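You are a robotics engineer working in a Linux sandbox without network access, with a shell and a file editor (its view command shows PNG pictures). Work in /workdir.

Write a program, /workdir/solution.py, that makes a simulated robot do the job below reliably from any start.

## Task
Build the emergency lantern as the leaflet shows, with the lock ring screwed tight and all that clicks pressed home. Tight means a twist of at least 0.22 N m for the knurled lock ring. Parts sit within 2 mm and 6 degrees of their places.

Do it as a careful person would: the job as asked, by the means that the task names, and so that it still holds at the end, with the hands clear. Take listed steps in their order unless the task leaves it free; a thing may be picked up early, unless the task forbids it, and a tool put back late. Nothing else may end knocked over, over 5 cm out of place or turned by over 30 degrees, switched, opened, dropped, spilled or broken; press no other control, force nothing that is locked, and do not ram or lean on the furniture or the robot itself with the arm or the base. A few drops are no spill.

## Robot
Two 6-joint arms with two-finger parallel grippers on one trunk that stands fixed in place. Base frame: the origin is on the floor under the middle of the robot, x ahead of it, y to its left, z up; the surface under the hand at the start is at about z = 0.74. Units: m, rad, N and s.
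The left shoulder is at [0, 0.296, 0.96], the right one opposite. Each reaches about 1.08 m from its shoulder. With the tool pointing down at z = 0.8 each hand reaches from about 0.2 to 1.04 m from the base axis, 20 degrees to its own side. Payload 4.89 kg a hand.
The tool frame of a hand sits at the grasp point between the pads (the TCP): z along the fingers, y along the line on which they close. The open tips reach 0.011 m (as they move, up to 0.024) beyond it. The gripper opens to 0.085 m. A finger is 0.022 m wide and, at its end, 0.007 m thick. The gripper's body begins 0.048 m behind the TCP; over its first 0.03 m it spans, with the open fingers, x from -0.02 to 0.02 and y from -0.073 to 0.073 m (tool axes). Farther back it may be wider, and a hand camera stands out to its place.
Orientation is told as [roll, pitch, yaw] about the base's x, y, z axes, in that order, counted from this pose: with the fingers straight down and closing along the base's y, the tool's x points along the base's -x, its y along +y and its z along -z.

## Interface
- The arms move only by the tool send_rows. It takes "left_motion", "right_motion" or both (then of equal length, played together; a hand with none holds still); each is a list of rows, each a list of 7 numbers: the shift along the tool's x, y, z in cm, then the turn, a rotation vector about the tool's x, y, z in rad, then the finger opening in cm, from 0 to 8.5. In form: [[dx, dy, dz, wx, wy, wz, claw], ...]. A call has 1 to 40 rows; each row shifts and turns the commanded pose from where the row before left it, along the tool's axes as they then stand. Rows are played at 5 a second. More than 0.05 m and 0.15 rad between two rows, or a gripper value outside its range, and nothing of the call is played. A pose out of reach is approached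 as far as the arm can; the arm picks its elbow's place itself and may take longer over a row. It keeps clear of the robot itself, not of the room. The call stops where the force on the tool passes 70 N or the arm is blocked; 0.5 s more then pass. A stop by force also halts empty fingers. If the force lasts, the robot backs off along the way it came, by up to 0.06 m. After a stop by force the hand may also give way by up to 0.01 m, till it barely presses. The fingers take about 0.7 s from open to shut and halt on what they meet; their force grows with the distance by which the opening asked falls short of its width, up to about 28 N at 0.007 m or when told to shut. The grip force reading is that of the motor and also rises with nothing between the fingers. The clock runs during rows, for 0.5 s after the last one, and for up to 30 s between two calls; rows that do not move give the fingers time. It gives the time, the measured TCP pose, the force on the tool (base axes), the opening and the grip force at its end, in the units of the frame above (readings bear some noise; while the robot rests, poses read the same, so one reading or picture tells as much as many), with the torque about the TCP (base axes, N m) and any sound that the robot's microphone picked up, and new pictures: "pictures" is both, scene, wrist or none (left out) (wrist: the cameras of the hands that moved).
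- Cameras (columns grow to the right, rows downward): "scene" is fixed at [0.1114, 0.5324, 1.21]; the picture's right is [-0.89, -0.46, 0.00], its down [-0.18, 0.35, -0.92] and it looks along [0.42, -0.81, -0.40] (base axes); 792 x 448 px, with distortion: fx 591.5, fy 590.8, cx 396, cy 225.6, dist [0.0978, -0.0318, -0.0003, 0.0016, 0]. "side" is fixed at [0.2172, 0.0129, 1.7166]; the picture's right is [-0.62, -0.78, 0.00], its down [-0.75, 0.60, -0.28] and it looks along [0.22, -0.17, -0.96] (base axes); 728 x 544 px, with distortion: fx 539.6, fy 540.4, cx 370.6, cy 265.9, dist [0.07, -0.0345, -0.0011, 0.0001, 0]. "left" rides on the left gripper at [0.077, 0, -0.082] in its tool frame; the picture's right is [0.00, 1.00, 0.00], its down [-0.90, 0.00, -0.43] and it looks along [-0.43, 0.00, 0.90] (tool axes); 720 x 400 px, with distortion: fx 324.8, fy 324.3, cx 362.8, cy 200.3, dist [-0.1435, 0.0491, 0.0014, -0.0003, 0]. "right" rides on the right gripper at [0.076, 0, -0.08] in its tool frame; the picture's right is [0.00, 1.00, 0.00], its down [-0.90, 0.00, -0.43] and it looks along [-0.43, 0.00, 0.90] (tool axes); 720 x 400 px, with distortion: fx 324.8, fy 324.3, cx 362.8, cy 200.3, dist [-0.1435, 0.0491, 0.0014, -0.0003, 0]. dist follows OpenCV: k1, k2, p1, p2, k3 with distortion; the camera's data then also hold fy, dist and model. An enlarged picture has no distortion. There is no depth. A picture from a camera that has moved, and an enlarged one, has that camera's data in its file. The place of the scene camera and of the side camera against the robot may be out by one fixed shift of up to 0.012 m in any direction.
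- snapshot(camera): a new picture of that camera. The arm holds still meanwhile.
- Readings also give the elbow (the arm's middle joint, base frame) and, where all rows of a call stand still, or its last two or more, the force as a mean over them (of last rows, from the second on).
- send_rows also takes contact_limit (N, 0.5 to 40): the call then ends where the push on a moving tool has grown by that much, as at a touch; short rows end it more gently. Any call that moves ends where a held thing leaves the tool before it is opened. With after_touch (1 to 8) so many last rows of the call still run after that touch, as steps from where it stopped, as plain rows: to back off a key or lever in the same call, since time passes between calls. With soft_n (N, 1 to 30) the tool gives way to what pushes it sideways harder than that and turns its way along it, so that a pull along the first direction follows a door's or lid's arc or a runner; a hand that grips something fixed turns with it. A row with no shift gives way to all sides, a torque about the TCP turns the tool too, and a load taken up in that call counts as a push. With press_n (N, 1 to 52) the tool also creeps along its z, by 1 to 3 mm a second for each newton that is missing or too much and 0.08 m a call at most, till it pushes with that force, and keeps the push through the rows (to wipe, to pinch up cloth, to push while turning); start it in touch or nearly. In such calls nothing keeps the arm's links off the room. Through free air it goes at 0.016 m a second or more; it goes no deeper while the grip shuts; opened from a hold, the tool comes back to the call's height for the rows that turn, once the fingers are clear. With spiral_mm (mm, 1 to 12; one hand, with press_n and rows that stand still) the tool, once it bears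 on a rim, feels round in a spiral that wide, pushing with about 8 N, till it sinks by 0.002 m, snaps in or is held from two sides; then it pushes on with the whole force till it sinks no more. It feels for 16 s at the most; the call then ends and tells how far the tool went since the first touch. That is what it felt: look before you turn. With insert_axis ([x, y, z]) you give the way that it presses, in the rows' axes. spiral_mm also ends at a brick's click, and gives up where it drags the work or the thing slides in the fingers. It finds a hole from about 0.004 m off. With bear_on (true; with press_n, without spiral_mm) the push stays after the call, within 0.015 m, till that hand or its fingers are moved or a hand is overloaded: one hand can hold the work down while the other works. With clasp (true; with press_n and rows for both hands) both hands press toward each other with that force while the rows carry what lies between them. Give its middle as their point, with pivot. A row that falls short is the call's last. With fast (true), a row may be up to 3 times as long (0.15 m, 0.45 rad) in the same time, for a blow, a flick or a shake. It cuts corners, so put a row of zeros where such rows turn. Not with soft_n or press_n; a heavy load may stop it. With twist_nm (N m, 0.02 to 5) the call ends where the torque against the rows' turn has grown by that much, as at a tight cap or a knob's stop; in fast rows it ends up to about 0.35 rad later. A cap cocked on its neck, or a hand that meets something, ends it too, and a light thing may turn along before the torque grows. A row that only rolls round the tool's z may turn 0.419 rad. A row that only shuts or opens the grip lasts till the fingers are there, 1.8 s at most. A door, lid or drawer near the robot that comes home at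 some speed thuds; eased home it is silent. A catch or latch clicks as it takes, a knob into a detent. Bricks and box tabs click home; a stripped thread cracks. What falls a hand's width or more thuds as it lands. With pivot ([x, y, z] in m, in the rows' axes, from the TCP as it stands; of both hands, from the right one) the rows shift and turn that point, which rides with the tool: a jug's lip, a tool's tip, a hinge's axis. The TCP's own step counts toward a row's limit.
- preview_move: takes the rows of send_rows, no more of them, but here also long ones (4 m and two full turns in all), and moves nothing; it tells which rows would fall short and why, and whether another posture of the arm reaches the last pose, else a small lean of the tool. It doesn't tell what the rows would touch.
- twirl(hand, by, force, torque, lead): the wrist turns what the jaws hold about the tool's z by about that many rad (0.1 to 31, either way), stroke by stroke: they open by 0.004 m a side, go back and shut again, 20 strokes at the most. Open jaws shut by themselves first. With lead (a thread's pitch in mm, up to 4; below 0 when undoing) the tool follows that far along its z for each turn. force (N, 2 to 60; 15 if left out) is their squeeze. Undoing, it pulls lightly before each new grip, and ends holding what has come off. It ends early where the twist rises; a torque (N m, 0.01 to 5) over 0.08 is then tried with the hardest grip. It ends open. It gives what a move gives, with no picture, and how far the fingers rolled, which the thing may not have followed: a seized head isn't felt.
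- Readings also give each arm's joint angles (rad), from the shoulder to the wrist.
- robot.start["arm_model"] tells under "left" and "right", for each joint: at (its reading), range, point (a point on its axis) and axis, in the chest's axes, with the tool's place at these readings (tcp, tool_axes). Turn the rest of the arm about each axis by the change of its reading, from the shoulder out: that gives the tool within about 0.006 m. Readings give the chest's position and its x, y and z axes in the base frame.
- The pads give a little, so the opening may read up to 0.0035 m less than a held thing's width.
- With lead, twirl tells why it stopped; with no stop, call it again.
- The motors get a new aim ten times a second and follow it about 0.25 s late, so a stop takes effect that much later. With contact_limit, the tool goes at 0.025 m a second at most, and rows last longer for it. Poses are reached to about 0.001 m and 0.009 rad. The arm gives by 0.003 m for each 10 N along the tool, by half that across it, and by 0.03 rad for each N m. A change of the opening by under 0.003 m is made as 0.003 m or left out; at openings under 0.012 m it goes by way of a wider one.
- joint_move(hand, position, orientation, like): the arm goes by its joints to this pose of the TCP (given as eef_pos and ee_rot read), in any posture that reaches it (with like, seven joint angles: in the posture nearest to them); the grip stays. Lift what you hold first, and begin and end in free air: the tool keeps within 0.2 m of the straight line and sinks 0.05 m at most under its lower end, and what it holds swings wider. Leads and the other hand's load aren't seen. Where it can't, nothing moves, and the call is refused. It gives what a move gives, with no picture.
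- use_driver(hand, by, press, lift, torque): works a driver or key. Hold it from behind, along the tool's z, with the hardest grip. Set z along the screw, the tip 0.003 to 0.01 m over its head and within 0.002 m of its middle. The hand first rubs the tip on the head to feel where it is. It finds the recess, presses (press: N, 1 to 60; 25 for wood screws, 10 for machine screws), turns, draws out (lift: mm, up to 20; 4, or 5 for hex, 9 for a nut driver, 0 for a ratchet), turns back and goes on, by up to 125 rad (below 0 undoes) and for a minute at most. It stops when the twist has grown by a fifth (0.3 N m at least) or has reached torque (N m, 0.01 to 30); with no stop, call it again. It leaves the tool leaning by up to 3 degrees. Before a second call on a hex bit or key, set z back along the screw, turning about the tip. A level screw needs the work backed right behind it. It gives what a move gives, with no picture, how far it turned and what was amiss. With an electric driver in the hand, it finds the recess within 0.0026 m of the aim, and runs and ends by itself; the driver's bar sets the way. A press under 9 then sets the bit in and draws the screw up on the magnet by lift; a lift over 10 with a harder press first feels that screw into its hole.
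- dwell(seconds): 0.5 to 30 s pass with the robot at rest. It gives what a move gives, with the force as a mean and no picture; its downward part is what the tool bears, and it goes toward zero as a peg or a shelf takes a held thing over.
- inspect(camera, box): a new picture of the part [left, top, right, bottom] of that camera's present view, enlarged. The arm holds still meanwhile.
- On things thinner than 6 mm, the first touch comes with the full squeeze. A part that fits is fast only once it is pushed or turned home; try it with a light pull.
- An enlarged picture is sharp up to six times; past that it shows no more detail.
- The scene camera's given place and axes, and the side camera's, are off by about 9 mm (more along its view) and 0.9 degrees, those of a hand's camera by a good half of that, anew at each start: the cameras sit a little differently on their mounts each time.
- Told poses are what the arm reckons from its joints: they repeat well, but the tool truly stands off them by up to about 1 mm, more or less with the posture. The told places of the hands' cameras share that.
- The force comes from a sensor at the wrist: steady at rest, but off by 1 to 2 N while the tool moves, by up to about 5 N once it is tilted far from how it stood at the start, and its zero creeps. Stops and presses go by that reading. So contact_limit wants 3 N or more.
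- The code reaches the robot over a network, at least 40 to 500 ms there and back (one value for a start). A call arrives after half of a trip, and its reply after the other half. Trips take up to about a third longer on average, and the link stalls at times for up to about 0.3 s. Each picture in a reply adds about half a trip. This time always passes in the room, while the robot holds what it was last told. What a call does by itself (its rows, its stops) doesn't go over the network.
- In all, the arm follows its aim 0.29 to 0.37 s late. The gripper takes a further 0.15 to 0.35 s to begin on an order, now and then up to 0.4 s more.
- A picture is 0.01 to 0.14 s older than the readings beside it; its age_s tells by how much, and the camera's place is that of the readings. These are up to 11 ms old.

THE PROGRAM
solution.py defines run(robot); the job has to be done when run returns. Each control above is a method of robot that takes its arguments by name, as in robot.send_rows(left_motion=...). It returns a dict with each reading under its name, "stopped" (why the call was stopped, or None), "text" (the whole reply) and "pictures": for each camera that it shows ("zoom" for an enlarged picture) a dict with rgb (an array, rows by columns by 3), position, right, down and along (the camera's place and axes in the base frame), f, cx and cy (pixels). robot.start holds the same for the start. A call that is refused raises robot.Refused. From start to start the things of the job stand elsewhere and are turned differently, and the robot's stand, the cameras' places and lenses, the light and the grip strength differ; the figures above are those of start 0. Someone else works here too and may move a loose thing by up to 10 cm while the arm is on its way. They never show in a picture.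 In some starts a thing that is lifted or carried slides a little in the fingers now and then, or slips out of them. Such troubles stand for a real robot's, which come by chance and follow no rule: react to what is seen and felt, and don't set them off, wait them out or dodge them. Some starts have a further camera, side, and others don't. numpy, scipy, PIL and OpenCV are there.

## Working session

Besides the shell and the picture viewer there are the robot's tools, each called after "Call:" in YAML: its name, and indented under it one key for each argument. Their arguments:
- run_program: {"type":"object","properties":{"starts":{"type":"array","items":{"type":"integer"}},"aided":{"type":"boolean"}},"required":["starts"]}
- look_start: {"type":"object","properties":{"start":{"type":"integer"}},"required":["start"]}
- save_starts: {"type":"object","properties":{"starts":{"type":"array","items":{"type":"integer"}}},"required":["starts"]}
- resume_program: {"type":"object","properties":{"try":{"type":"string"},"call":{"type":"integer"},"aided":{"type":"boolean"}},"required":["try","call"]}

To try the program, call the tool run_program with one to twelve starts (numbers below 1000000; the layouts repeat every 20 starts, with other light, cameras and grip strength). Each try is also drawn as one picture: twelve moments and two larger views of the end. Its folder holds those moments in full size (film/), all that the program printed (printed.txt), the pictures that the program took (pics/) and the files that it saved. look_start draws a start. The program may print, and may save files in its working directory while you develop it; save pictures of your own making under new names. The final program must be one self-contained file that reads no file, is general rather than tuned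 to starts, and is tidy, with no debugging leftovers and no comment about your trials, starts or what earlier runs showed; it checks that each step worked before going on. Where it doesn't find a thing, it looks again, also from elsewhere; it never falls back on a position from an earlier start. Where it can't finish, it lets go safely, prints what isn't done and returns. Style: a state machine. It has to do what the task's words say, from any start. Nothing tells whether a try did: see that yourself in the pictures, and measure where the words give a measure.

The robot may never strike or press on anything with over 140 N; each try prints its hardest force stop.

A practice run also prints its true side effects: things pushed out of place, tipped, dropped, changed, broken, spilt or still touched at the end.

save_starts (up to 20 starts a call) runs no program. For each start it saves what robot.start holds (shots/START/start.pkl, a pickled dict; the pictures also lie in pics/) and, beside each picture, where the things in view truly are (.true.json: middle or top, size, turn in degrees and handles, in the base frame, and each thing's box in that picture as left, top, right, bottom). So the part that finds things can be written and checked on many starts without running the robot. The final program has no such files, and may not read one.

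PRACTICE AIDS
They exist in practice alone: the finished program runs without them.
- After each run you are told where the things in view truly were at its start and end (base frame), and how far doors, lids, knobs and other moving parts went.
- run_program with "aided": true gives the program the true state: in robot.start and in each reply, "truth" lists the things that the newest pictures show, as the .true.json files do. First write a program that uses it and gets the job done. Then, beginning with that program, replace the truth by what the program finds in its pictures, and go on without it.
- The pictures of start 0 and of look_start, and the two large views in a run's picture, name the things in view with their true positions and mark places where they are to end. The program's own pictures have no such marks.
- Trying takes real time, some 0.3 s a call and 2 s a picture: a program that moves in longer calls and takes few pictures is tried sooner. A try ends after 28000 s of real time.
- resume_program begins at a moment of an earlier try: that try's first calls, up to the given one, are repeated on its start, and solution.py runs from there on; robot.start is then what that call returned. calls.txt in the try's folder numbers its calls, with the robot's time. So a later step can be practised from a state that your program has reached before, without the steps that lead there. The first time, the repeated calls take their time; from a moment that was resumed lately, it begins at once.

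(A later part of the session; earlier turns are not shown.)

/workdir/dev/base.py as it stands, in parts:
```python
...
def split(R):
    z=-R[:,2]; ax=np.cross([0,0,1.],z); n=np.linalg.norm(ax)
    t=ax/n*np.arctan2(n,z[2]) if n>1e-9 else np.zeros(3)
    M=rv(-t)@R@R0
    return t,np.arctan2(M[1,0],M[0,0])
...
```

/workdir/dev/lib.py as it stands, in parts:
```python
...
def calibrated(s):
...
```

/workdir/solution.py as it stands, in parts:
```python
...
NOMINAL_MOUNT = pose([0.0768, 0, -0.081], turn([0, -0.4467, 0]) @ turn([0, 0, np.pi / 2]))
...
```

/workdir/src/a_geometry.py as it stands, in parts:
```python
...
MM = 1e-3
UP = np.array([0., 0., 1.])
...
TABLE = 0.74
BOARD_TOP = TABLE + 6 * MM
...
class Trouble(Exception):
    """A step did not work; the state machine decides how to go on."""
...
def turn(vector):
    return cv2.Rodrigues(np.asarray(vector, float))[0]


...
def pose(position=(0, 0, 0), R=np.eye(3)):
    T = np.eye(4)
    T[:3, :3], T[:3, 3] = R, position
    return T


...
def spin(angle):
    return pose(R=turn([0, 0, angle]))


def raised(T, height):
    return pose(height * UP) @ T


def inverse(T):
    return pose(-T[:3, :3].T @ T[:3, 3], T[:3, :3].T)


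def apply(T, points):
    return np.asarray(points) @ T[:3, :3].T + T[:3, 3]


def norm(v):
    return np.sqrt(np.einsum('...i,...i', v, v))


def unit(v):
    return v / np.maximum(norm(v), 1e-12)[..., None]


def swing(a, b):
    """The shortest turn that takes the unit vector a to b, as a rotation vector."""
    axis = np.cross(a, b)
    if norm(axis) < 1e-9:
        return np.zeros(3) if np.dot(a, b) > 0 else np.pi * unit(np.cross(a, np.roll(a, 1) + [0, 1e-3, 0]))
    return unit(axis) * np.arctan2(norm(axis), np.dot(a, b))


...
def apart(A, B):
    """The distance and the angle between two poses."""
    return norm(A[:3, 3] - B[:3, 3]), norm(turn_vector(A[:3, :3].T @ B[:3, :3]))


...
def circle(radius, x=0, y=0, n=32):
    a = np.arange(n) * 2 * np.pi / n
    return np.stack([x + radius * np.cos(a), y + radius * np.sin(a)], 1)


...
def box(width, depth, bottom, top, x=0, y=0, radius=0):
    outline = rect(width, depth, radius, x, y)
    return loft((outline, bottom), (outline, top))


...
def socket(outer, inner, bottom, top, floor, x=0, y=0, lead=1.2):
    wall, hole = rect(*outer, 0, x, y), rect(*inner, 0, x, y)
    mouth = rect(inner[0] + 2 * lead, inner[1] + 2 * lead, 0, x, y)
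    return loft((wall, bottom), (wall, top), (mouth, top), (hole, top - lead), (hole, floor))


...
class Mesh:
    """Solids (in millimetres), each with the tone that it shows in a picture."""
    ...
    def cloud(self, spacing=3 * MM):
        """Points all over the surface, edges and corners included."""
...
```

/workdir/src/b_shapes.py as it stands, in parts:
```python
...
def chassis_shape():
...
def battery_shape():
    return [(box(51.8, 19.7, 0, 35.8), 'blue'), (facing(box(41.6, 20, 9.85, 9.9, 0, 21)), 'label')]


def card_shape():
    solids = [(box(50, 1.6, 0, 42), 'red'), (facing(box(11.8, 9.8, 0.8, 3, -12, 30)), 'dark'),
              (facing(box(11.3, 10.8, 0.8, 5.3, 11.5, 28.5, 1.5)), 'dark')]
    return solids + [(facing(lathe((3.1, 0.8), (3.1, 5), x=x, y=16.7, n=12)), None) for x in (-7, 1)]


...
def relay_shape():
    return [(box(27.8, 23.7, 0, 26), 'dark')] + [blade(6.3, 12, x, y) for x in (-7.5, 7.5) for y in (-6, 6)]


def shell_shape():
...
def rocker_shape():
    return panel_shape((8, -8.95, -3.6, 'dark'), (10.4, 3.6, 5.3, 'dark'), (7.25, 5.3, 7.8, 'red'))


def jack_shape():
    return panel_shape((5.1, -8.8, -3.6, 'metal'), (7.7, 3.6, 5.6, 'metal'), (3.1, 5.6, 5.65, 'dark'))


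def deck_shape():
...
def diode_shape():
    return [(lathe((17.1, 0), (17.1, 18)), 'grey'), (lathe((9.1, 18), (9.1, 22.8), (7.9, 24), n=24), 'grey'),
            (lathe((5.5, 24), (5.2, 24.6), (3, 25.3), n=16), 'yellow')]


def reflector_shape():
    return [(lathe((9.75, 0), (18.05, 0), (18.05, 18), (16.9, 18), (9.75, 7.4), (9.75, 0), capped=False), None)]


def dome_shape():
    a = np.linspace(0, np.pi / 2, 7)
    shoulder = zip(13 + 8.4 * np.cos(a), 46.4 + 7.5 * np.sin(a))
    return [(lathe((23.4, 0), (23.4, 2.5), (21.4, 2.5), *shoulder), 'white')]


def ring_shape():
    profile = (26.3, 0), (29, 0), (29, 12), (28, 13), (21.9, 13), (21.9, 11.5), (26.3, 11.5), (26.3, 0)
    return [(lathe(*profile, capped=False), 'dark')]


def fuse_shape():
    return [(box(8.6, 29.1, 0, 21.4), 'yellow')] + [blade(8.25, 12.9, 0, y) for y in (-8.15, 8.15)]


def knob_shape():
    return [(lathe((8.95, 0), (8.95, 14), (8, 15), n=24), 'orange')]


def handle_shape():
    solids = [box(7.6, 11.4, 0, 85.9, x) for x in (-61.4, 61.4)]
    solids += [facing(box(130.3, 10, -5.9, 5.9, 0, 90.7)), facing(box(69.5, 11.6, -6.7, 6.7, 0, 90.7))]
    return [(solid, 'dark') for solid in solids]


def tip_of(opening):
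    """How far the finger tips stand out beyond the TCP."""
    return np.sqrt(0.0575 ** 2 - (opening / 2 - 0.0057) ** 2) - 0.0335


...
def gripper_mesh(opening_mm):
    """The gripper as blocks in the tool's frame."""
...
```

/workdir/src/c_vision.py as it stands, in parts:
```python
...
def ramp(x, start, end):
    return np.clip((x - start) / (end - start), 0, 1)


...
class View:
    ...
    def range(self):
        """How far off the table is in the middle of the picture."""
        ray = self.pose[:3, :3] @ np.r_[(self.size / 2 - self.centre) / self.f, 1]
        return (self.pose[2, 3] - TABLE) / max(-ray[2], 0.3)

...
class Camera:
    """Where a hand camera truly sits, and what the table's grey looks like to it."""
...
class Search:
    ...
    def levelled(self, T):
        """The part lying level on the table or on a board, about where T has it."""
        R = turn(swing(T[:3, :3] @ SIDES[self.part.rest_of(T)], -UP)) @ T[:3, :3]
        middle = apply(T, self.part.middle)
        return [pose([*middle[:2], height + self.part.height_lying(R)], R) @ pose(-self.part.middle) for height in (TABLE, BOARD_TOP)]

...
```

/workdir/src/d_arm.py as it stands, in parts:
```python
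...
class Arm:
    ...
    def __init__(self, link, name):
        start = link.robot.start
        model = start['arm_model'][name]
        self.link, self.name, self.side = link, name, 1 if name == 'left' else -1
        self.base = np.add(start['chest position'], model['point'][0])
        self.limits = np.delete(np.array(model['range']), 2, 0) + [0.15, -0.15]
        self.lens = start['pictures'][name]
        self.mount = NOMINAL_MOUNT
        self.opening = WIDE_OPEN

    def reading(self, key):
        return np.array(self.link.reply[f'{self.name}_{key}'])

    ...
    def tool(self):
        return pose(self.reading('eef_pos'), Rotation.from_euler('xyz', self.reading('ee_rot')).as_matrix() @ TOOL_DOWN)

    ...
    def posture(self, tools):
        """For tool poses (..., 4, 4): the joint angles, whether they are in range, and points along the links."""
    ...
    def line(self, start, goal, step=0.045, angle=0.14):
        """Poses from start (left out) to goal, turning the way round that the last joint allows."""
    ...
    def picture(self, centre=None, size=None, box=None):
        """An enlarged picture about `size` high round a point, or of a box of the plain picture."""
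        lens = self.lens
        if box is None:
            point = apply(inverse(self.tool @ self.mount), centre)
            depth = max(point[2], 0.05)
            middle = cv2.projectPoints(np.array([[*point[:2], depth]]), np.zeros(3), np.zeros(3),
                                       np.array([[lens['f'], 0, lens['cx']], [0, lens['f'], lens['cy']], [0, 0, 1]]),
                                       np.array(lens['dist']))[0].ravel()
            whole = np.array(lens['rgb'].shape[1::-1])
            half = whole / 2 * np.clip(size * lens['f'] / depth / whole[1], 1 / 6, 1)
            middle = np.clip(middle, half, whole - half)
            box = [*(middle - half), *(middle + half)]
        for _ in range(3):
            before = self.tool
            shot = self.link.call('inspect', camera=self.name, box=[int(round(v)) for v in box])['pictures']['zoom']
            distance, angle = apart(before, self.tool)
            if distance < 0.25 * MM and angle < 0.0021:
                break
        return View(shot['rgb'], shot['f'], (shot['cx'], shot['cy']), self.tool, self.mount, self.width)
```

View /tmp/a.png

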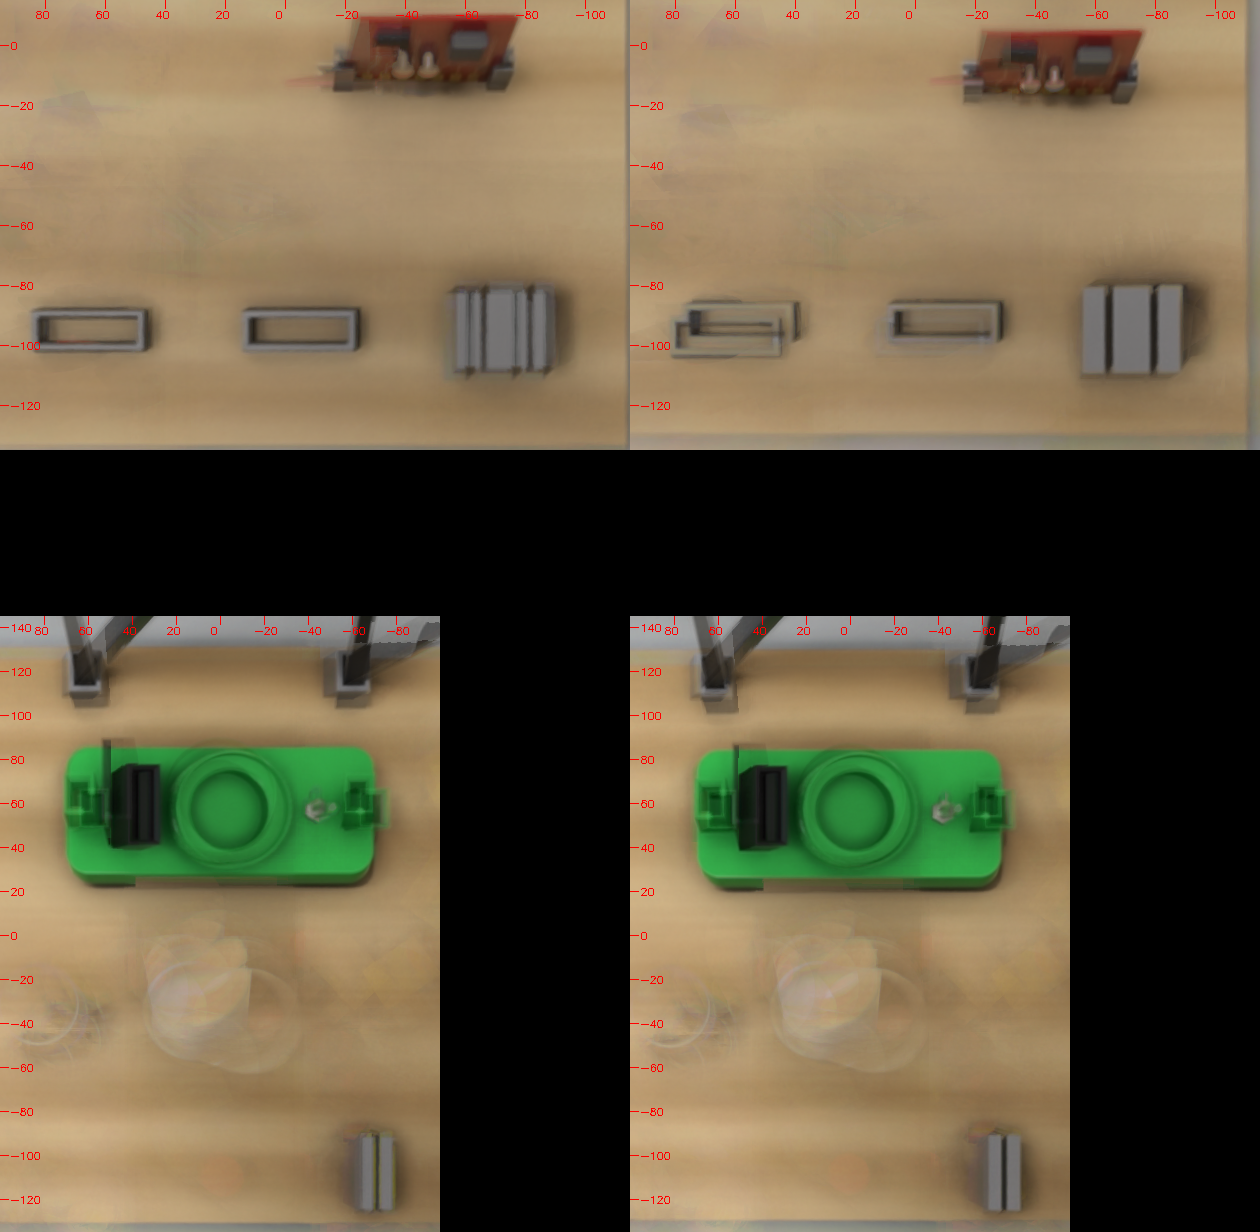

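```bash
cd /workdir
cat > src/b_table.py <<'E'
# ---------------------------------------------------------------- parts

SIDES = {'bottom': (0, 0, -1), 'top': (0, 0, 1), 'front': (0, -1, 0), 'back': (0, 1, 0), 'left': (-1, 0, 0), 'right': (1, 0, 0)}
FLANKS = 'front', 'back', 'left', 'right'
QUARTER_TURNS = Rotation.create_group('O').as_matrix().round()
ROUND = 0
X, Y = 0, 1


def lying(side, yaw):
    return turn(yaw * UP) @ turn(swing(np.array(SIDES[side], float), -UP))


@dataclass(eq=False)
class Part:
    name: str
    shape: list
    host: str = None  # the part that its seat is measured from
    seat: tuple = (0, 0, 0)
    entry: float = 0  # how far above its seat it can first touch the lantern
    zones: tuple = ()  # (axis, middle, size) of the blocks that the pads may close on
    ways: int = 1  # how many ways round it fits its seat
    rests: tuple = ('bottom',)  # the sides that it is likely to lie on
    stands: tuple = ('bottom',)  # the sides that it may be set down on
    clicks: bool = True

    def __post_init__(self):
        self.mesh, self.tone = Mesh(self.shape), self.shape[0][1]
        self.seat, self.entry = pose(np.array(self.seat) * MM), self.entry * MM
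        self.telling = 0 if self.tone in ('white', 'grey', None) else 0.6  # how far its tone tells it from the table
        body = Mesh([entry for entry in self.shape if entry[1]] or self.shape).points
        self.size = np.ptp(body, axis=0)
        self.middle = self.size[2] / 2 * UP
        hull = ConvexHull(body)
        self.hull, self.planes = body[hull.vertices] - self.middle, hull.equations
        count = self.ways or 24
        self.symmetries = np.array([spin(2 * np.pi * k / count) for k in range(count)])
        turns = []
        for R in QUARTER_TURNS:
            if abs(abs(R) @ self.size - self.size).max() < 4.5 * MM and not any(self.same_way(R, other) for other in turns):
                turns.append(R)
        self.lookalikes = [pose(self.middle, R) @ pose(-self.middle) for R in turns]

    def same_way(self, A, B, limit=0.2):
        """Whether two rotations leave the part the same way round."""
        x, _, z = (A[:3, :3] * B[:3, :3]).sum(0)
        return min(z, {ROUND: 1, 1: x, 2: abs(x)}[self.ways]) > np.cos(limit)

    def alike(self, A, B):
        near = norm(apply(A, self.middle) - apply(B, self.middle)) < 3 * MM
        return near and any(self.same_way(A, B @ alike) for alike in self.lookalikes)

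    def overlaps(self, T, things):
        """Whether one of the things reaches well into the part."""
        for mesh, other in things:
            cores = [mesh.middle] * (4 if mesh.radius < 0.045 else 0)
            points = apply(inverse(T) @ other, np.vstack([mesh.cloud(), *cores]))
            points = points[norm(points - self.middle) < self.mesh.radius]
            if ((points @ self.planes[:, :3].T + self.planes[:, 3]).max(1) < -3.5 * MM).sum() > 3:
                return True
        return False

    def height_lying(self, R):
        """How high its middle is over what it lies on."""
        return -((self.mesh.points - self.middle) @ R[2]).min()

    def placed(self, spot, R):
        return pose(spot + self.height_lying(R) * UP, R) @ pose(-self.middle)

    def rest_of(self, T):
        return max(SIDES, key=lambda side: -T[2, :3] @ SIDES[side])

    @lru_cache(None)
    def level_turns(self, rests):
        """Rotations that cover the ways in which the part may lie on these sides, save those that look alike."""
        same = [T[:3, :3] for T in self.lookalikes if abs(T[:3, :3]) @ self.size @ self.size > 0.995 * self.size @ self.size]
        count = int(np.clip(self.mesh.radius / (1.5 * MM), 12, 36))
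        turns = []
        for R in (lying(side, yaw) for side in rests for yaw in np.arange(2 * count) * np.pi / count):
            if not any(self.same_way(R @ alike, other, 0.02) for alike in same for other in turns):
                turns.append(R)
        return turns

    @cached_property
    def grips(self):
        """All ways to hold the part: the tool's poses in its frame, the widths held, and how poor each hold is."""
        found = []
        for axis, middle, size in self.zones:
            middle, size = np.array(middle) * MM, np.array(size) * MM
            width, face = size[axis], np.where(np.arange(3) == axis, 0, size)
            face = (np.mgrid[:16, :16].reshape(2, -1).T / 16 - 15 / 32) @ np.diag(face)[[1 - axis, 2]]
            for degrees in range(0, 360, 15):
                y = np.eye(3)[axis]
                z = turn(np.radians(degrees) * y) @ -UP
                R = np.column_stack([np.cross(y, z), y, z])
                (u, _, v), cloud = (face @ R).T, (self.mesh.cloud(1.5 * MM) - middle) @ R
                beside = abs(cloud[:, 1]) - width / 2
                shares = [0] if self.ways == ROUND else [0, -0.5, 0.5] if degrees % 90 == 0 else np.linspace(-0.9, 0.9, 9)
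                for aside in np.array(shares) * (u.max() + 4 * MM):
                    off = abs(cloud[:, 0] - aside)
                    lanes = ((off < 12 * MM) & (beside > 0.3 * MM) & (beside < 20 * MM), -0.8 * MM), \
                        ((off < 21 * MM) & (beside > 0.3 * MM), 36 * MM), (off < 45 * MM, 52 * MM)
                    deepest = min(v.max() + 3 * MM, *(cloud[lane, 2].min(initial=1) + room for lane, room in lanes))
                    for depth in np.arange(deepest, v.min() + 3 * MM, -max(1.3 * MM, np.ptp(v) / 16)):
                        touched = face[(abs(u - aside) < 10.5 * MM) & (v < depth - 0.3 * MM) & (v > depth - 36 * MM)]
                        if len(touched) / 256 * size.prod() / width > 20 * MM ** 2:
                            spread = np.sqrt(touched.var(0).sum())
                            lever = norm((middle + touched.mean(0) - self.middle)[:2])
                            cost = (3 * MM / spread) ** 2 + lever / 0.06 + abs(aside) / 0.05
                            G = pose(middle + R @ [aside, 0, depth - tip_of(width)], R)
                            found += [(G @ spin(half), width, cost) for half in (0, np.pi)[:1 + (self.ways == 1)]]
        return [np.array(column) for column in zip(*found)]


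def round_zone(radius, bottom, top):
    return (Y, (0, 0, (bottom + top) / 2), (6, 2 * radius, top - bottom)),


def block_zones(middle, size):
    return (X, middle, size), (Y, middle, size)


PANEL = dict(entry=30, zones=block_zones((0, 0, 16), (31, 7.2, 32)), rests=('bottom', 'front', 'back'))
BOARD = Part('board', [(box(270, 230, 0, 6), 'wood')], ways=2)
PARTS = {part.name: part for part in (
    Part('chassis', chassis_shape(), zones=((Y, (-26.1, 11, 18), (57.4, 25.4, 9.8)), *block_zones((36.1, 7, 21.5), (34.9, 30.8, 16.8)))),
    Part('battery', battery_shape(), 'chassis', (-26.1, 11, 13.1), 10, block_zones((0, 0, 17.9), (51.8, 19.7, 35.8)), stands=tuple(SIDES)),
    Part('card', card_shape(), 'chassis', (-26.1, -8, 13), 18, ((Y, (0, 0, 21), (50, 1.6, 42)),), stands=()),
    Part('relay', relay_shape(), 'chassis', (36.1, 7, 25), 17, block_zones((0, 0, 13), (27.8, 23.7, 26)), 2, FLANKS + ('bottom',), FLANKS),
    Part('shell', shell_shape(), 'chassis', (0, 0, 7.5), 48, ((Y, (0, 0, 28.9), (32, 58, 57.8)),), stands=('bottom', 'top', 'back')),
    Part('rocker', rocker_shape(), 'shell', (-30.15, -27.55, 25.6), **PANEL),
    Part('jack', jack_shape(), 'shell', (30.15, -27.55, 25.6), **PANEL),
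    Part('deck', deck_shape(), 'shell', (0, 0, 57.8), 5,
         ((Y, (0, 0, 4), (110, 58, 7.9)), *block_zones((-43.35, 0, 17.6), (13.8, 34.2, 19.2)))),
    Part('diode', diode_shape(), 'deck', (0, 0, 8), 9, round_zone(17.1, 0, 18), ROUND),
    Part('reflector', reflector_shape(), 'deck', (0, 0, 26), 8, round_zone(18.05, 0, 18), ROUND),
    Part('dome', dome_shape(), 'deck', (0, 0, 15), 30, round_zone(21.4, 2.5, 46), ROUND),
    Part('ring', ring_shape(), 'deck', (0, 0, 8.2), 61, round_zone(29, 0, 12), ROUND),
    Part('fuse', fuse_shape(), 'deck', (-43.35, 0, 22.2), 18, block_zones((0, 0, 10.7), (8.6, 29.1, 21.4)), 2,
         ('left', 'right', 'bottom'), ('left', 'right')),
    Part('knob', knob_shape(), 'deck', (42.25, 0, 10.5), 9, round_zone(8.95, 0, 14), ROUND),
    Part('handle', handle_shape(), 'deck', (0, 0, 8.1), 10, ((Y, (0, 0, 90.7), (69.5, 13.4, 11.6)),), 2, stands=('front',)),
)}
EASIEST_FIRST = 'deck shell handle chassis battery card dome ring knob fuse diode relay rocker jack reflector'.split()
LAMP_PARTS = 'deck handle dome ring knob fuse diode reflector'.split()

# The grey stands on the right and on the left board.
STANDS = (Mesh([(solid, None) for solid in (box(35, 15.5, 6, 20, -108, -70), box(18, 14, 6, 16, 120, -61.4), box(18, 14, 6, 16, 120, 61.4))]),
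          Mesh([(solid, None) for solid in (box(30, 33, 6, 19.5, -95, -72.5), box(9, 7, 6, 20, -13, -19.5), box(9, 7, 6, 20, -13, -70.5),
                                            *(socket((14.5, 39), (9.5, 34), 6, 10, 6, -95, y, 0.1) for y in (65, -5.5)))]))


E
python - <<'E'
p='/workdir/src/d_arm.py'; s=open(p).read()
s=s.replace("        self.mount = NOMINAL_MOUNT\n","        self.camera = Camera()\n").replace("self.tool @ self.mount","self.tool @ self.camera.mount").replace("self.tool, self.mount, self.width)","self.tool, self.width, self.camera)")
open(p,'w').write(s.rstrip()+'\n\n\n')
p='/workdir/src/c_vision.py'; s=open(p).read()
s=s.replace("return [pose([*middle[:2], height + self.part.height_lying(R)], R) @ pose(-self.part.middle) for height in (TABLE, BOARD_TOP)]","return [self.part.placed(np.r_[middle[:2], height], R) for height in (TABLE, BOARD_TOP)]")
open(p,'w').write(s)
E
cat > src/e_bench.py <<'E'
# ---------------------------------------------------------------- the bench

class Bench:
    """What is known to stand where."""

    def __init__(self):
        self.boards, self.poses, self.built = [], {}, []

    @property
    def gap(self):
        """The middle of the strip of table between the boards."""
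        return (self.boards[0][:3, 3] + self.boards[1][:3, 3]) / 2

    def things(self, *without):
        return [(PARTS[name].mesh, T) for name, T in self.poses.items() if name not in without] + list(zip(STANDS, self.boards))

    def group(self, name):
        """The parts that move together with this one."""
        return self.built if name in self.built else [name]

    def put(self, name, T):
        change = T @ inverse(self.poses.setdefault(name, T))
        for member in self.group(name):
            self.poses[member] = change @ self.poses[member]

    def seat(self, part):
        return self.poses[part.host] @ part.seat


@lru_cache(None)
def hand_points(narrow_mm, wide_mm):
    """Points on the fingers, close together, and on the rest of the hand, as it goes from one opening to another."""
    meshes = [gripper_mesh(opening) for opening in {narrow_mm, wide_mm}]
    fine, coarse = (np.vstack([mesh.cloud(spacing) for mesh in group]) for spacing, group in ((3 * MM, meshes), (8 * MM, [gripper_mesh(wide_mm)])))
    limit = tip_of(wide_mm * MM) - 30 * MM
    return fine[fine[:, 2] > limit].astype(np.float32), coarse[coarse[:, 2] <= limit].astype(np.float32)


class Terrain:
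    """How high everything stands, as a map, with the leaflet, the cloth and the wall as places to keep out of."""

    def __init__(self, bench, *without):
        right = bench.boards[0][:3, 3]
        self.corner = right[:2] + [-0.45, -0.3]
        x, y = np.ogrid[-0.45:0.45:MM, -0.3:0.9:MM]
        leaflet = np.minimum((x - 0.195) * 2.1, 0.27) * ((y > -0.03) & (y < 0.48))
        cloth = np.minimum(2 * np.minimum(y - 0.62, x + 0.06), 0.14)
        self.heights = np.float32(TABLE + np.maximum(np.maximum(leaflet, cloth), y < -0.243))
        self.wall = right[1] - 0.243
        drawn = np.zeros_like(self.heights)
        faces = np.concatenate([apply(T, mesh.points)[mesh.quads[mesh.normals @ T[2, :3] > 0.05]]
                                for mesh, T in bench.things(*without) + [(BOARD.mesh, T) for T in bench.boards]])
        for face in faces[np.argsort(faces[..., 2].max(1))]:
            cv2.fillConvexPoly(drawn, np.int32((face[:, 1::-1] - self.corner[::-1]) / MM * 16), float(face[:, 2].max()), shift=4)
        self.heights = np.maximum(self.heights, drawn)
        self.widened = {0: self.heights}

    def room(self, points, margin_mm):
        """How far points are above whatever stands within a margin of them."""
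        if margin_mm not in self.widened:
            form = cv2.MORPH_ELLIPSE if margin_mm < 8 else cv2.MORPH_RECT
            self.widened[margin_mm] = cv2.dilate(self.heights, cv2.getStructuringElement(form, (2 * margin_mm + 1,) * 2))
        i, j = (np.clip(((points[..., k] - float(self.corner[k])) / MM + 0.5).astype(np.int32), 0, self.heights.shape[k] - 1) for k in (0, 1))
        return points[..., 2] - self.widened[margin_mm][i, j]

    def clears(self, tools, points, margin_mm, over):
        """For each tool pose, whether the points of the hand keep clear."""
        tools = np.float32(tools)
        return self.room(points @ tools[:, :3, :3].transpose(0, 2, 1) + tools[:, None, :3, 3], margin_mm).min(1) > over

    def reachable(self, arm, tools):
        """For each tool pose, whether the arm gets there with its links clear."""
        _, fine, links = arm.posture(tools)
        return fine & (self.room(links, 40).min(-1) > 0.05) & (links[..., 1].min(-1) > self.wall + 0.065)

    def passable(self, arm, tools, load, margin_mm):
        """Whether the hand, with what it holds, can pass through all of these poses."""
        opening = round(max(arm.width, arm.opening) / MM)
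        points = np.vstack([gripper_mesh(opening).cloud(8 * MM), load])
        return self.reachable(arm, tools).all() and self.clears(tools, points, margin_mm, margin_mm * MM).all()

    def route(self, arm, goal, load):
        """Way points to a goal: straight if that is free, else up, over and down."""
        start = arm.tool

        def free(a, b, margin_mm, floor=0.):
            tools = np.array([a] + arm.line(a, b, 0.015, 0.1))
            lowest = (tools[:, 2, :3] @ np.vstack([load, [0, 0, 0.025]]).T).min(1) + tools[:, 2, 3]
            return lowest.min() > floor and self.passable(arm, tools, load, margin_mm)

        def drawn_in(T, height, pull):
            toward = unit((arm.base - T[:3, 3]) * [1, 1, 0]) + [0, 0.5 * (T[1, 3] < self.wall + 0.2), 0]
            return pose([*(T[:3, 3] + pull * toward)[:2], max(height, T[2, 3])], T[:3, :3])

        # Long moves stay higher than any loose part, which may have been put somewhere else meanwhile.
        floor = TABLE + 0.07 if apart(start, goal)[0] > 0.1 else 0
        if free(start, goal, 10, floor):
            return [goal]
        for pull in (0, 0.04, 0.08, 0.14, 0.2):
            for height in np.arange(min(start[2, 3], goal[2, 3]), 1.16, 0.025):
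                ups = [[raised(T, 0.5 * max(height - T[2, 3], 0)), drawn_in(T, height, pull)] for T in (start, goal)]
                if free(ups[0][1], ups[1][1], 15, floor) and (pull == 0 or all(free(*pair, 4) for pair in ups)):
                    return (ups[0] + ups[1][::-1] if pull else [ups[0][1], ups[1][1]]) + [goal]
        raise Trouble('there is no free way for the arm')


def way_out(tool):
    """Upward, as nearly as the hand can go without brushing what lies between its fingers."""
    return unit(UP - tool[..., :3, 1] * tool[..., 2:3, 1])


@dataclass
class Plan:
    arm: Arm
    grip: np.ndarray  # the tool's pose in the part's frame
    width: float
    gap: float  # between each pad and the part as the hand comes down
    goal: np.ndarray  # the tool's pose where it lets go
    final: bool  # whether that is in the seat, and not on the way to another grip
    cost: float


class Planner:
    """Chooses an arm and a grip that suit both where a part lies and where it is to go."""
    CLEARANCES = (7, 4, 2, 0), (4, 2, 1.2, 0.3), (2.5, 1, 0.7, 1)  # gap, margin beside, margin below, cost

    def __init__(self, bench, arms, part):
        self.bench, self.arms, self.part = bench, arms, part
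        self.terrain = Terrain(bench, part.name)

    def rate(self, arm, tools, widths, rise):
        """The cost of each tool pose, infinite if it can't be had, and the widest gap that it leaves room for."""
        costs, gaps = np.full(len(tools), np.inf), np.zeros(len(tools))
        tilt = np.arccos(np.clip(-tools[:, 2, 2], -1, 1))
        left = (tilt < np.radians(62)) & (abs(tools[:, 2, 1]) < 0.45)
        for height in (0, rise):
            left[left] = self.terrain.reachable(arm, pose(height * UP) @ tools[left])
        for width in np.unique(widths):
            chosen = np.flatnonzero(left & (widths == width))
            for gap, beside, below, cost in self.CLEARANCES[::-1]:
                fingers, body = hand_points(round(width / MM), round(width / MM + 2 * gap))
                for back in (0, 0.02):
                    chosen = chosen[self.terrain.clears(shifted(tools[chosen], back * way_out(tools[chosen])), fingers, beside, below * MM)]
                chosen = chosen[self.terrain.clears(tools[chosen], body, beside + 3, below * MM + MM)]
                costs[chosen], gaps[chosen] = cost, gap * MM
        angles = arm.posture(tools)[0]
        return costs + 1.5 * tilt ** 2 + 0.8 * ramp(angles[:, 2], 0.8, 0.3) + 0.01 * angles[:, 5] ** 2, gaps

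    def options(self, T, rise):
        """For each arm and grip: the cost, the gap and the tool's pose, with the part at T the best way round."""
        grips, widths, _ = self.part.grips
        tools = (T @ self.part.symmetries)[:, None] @ grips
        found = []
        for arm in self.arms:
            costs, gaps = (a.reshape(tools.shape[:2]) for a in self.rate(arm, tools.reshape(-1, 4, 4), np.tile(widths, len(tools)), rise))
            best = np.argmin(costs, 0), np.arange(len(grips))
            found.append((costs[best], gaps[best], tools[best]))
        return [np.array(column) for column in zip(*found)]

    def free_spots(self, count):
        """Level places to set the part down, with room all round, between the boards if possible."""
        x, y = np.mgrid[-0.15:0.1:0.01, -0.33:0.33:0.01]
        spots = self.bench.gap + np.column_stack([x.ravel(), y.ravel(), 0 * x.ravel()])
        spots[:, 2] -= self.terrain.room(spots, 0)
        rim = np.vstack([circle(share * (self.part.mesh.radius + 5 * MM), n=24) for share in (0.35, 0.7, 1)]) @ np.eye(2, 3)
        spots = spots[(abs(self.terrain.room(spots[:, None] + rim, 2)).max(1) < MM) & (spots[:, 2] < BOARD_TOP + MM)]
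        room = sum(self.terrain.room(spots, margin) > -8 * MM for margin in (25, 35, 45, 60, 75)) - 6 * norm(spots - self.bench.gap)
        chosen = []
        for spot in spots[np.argsort(-room)]:
            if len(chosen) < count and all(norm(spot - other) > 0.1 for other in chosen):
                chosen.append(spot)
        return chosen

    def between(self, here, there, final):
        grips, widths, poor = self.part.grips
        total = here[0] + there[0] + poor
        best = np.unravel_index(np.argmin(total), total.shape)
        grip = inverse(self.bench.poses[self.part.name]) @ here[2][best]
        return Plan(self.arms[best[0]], grip, widths[best[1]], here[1][best], there[2][best], final, total[best])

    def plan(self, goals):
        """The first move of the cheapest way to one of the goals, by way of up to two other places."""
        part = self.part
        here = self.options(self.bench.poses[part.name], 0.07)
        ends = [self.options(goal, part.entry + 0.04) for goal in goals]
        best = min((self.between(here, end, True) for end in ends), key=lambda plan: plan.cost)
        if best.cost > 6.5:
            yaws = [0] if part.ways == ROUND else np.arange(8) * np.pi / 4
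            stops = [self.options(part.placed(spot, lying(side, yaw)), 0.07)
                     for spot in self.free_spots(3) for side in part.stands for yaw in yaws]
            onward = [3 + min(self.between(stop, end, True).cost for end in ends) for stop in stops]
            for stop, rest in zip(stops, onward):
                plan = self.between(here, stop, False)
                if plan.cost < np.inf:
                    plan.cost += min(rest, *(3 + (stop[0] + other[0] + part.grips[2]).min() + last for other, last in zip(stops, onward)))
                    best = min(best, plan, key=lambda plan: plan.cost)
        if best.cost == np.inf:
            raise Trouble(f'no grip takes the {part.name} to its seat')
        return best


E
python - <<'E'
p='/workdir/src/a_geometry.py'; s=open(p).read()
s=s.replace('''def raised(T, height):
    return pose(height * UP) @ T
''','''def shifted(T, shift):
    T = T.copy()
    T[..., :3, 3] += shift
    return T


def raised(T, height):
    return shifted(T, height * UP)
''')
open(p,'w').write(s)
E
cat > /tmp/t11.py <<'E'
exec(open('/workdir/dev/lib.py').read())
class L: pass
link=L(); link.robot=L(); link.robot.start=link.reply=pickle.load(open('/workdir/shots/0/start.pkl','rb'))
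arms=[Arm(link,n) for n in('left','right')]
for a in arms: print(a.limits.T.round(2).tolist(), a.posture(a.tool)[0], a.reading('joint angles'))
t=time.time(); print({n:len(p.grips[0]) for n,p in PARTS.items()},time.time()-t)
for s in map(int,sys.argv[1:]):
    b=Bench(); b.boards=pickle.load(open(f'/tmp/boards{s}.pkl','rb')); b.poses=pickle.load(open(f'/tmp/found{s}.pkl','rb')); row=[]; t0=time.time()
    for n,p in PARTS.items():
        P=Planner(b,arms,p)
        goal=pose(b.gap+[-.07,0.01,0]) if n=='chassis' else b.seat(p)
        try:
            pl=P.plan([goal]); T=b.poses[n]@pl.grip
            row.append(f"{n[:4]}:{pl.arm.name[0]}{'' if pl.final else '*'} {pl.cost:.1f} w{pl.width*1000:.0f} g{pl.gap*1000:.0f} t{np.degrees(np.arccos(-T[2,2])):.0f}/{np.degrees(np.arccos(-pl.goal[2,2].clip(-1,1))):.0f};")
        except Trouble as e: row.append(n+':FAIL;')
        b.poses[n]=goal
    print(s,*row,f'{time.time()-t0:.0f}s',flush=True)
E
python /tmp/t11.py 100 111 112
```

```text
[[-2.82, -1.51, 0.18, -1.0, -2.82, -2.9], [2.82, 1.8, 2.71, 4.61, 2.82, 2.9]] [0.45 0.33 1.47 1.8  1.57 0.45] [0.45 0.33 0.   1.47 1.8  1.57 0.45]
[[-2.82, -1.51, 0.18, -1.0, -2.82, -2.9], [2.82, 1.8, 2.71, 4.61, 2.82, 2.9]] [-0.36 -0.22  2.18  1.96  1.57 -0.36] [-0.36 -0.22  0.    2.18  1.96  1.57 -0.36]
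{'chassis': 1090, 'battery': 10516, 'card': 1412, 'relay': 5772, 'shell': 1384, 'rocker': 5840, 'jack': 6904, 'deck': 3762, 'diode': 264, 'reflector': 264, 'dome': 206, 'ring': 196, 'fuse': 5370, 'knob': 216, 'handle': 768} 2.457561731338501
100 chas:l 0.7 w25 g7 t1/0; batt:l 0.2 w20 g7 t11/0; card:l 1.5 w2 g7 t15/15; rela:l 3.3 w28 g7 t59/30; shel:l 0.1 w58 g7 t0/0; rock:r 0.6 w7 g7 t1/0; jack:r 0.6 w7 g7 t0/0; deck:r 0.9 w14 g7 t0/0; diod:r 1.6 w34 g7 t2/0; refl:l 0.4 w36 g7 t1/0; dome:r 0.4 w43 g7 t0/0; ring:r 2.8 w58 g7 t22/30; fuse:FAIL; knob:r* 7.3 w18 g7 t15/15; hand:r 0.3 w13 g7 t2/0; 23s
111 chas:r 0.7 w25 g7 t0/0; batt:r 0.1 w20 g7 t0/0; card:l 1.5 w2 g7 t15/15; rela:l* 5.8 w28 g7 t2/15; shel:l 0.1 w58 g7 t0/0; rock:r 0.6 w7 g7 t1/0; jack:FAIL; deck:r 0.9 w14 g7 t1/0; diod:r 1.6 w34 g7 t1/0; refl:r 0.4 w36 g7 t2/0; dome:r 0.4 w43 g7 t0/0; ring:r 3.1 w58 g4 t22/30; fuse:FAIL; knob:r 1.9 w18 g7 t2/0; hand:r 0.3 w13 g7 t2/0; 94s
112 chas:r 0.7 w25 g7 t7/0; batt:r 0.4 w20 g7 t14/15; card:r 1.5 w2 g7 t15/15; rela:r 3.1 w28 g7 t29/60; shel:l 0.3 w58 g7 t15/15; rock:l 0.7 w7 g7 t0/0; jack:l 1.5 w7 g7 t14/15; deck:r 0.9 w14 g7 t0/0; diod:r 1.6 w34 g7 t1/0; refl:r 0.4 w36 g7 t2/0; dome:r 0.4 w43 g7 t0/0; ring:r 3.0 w58 g4 t19/30; fuse:FAIL; knob:r 1.8 w18 g7 t1/0; hand:r 0.6 w13 g7 t2/0; 14s
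```

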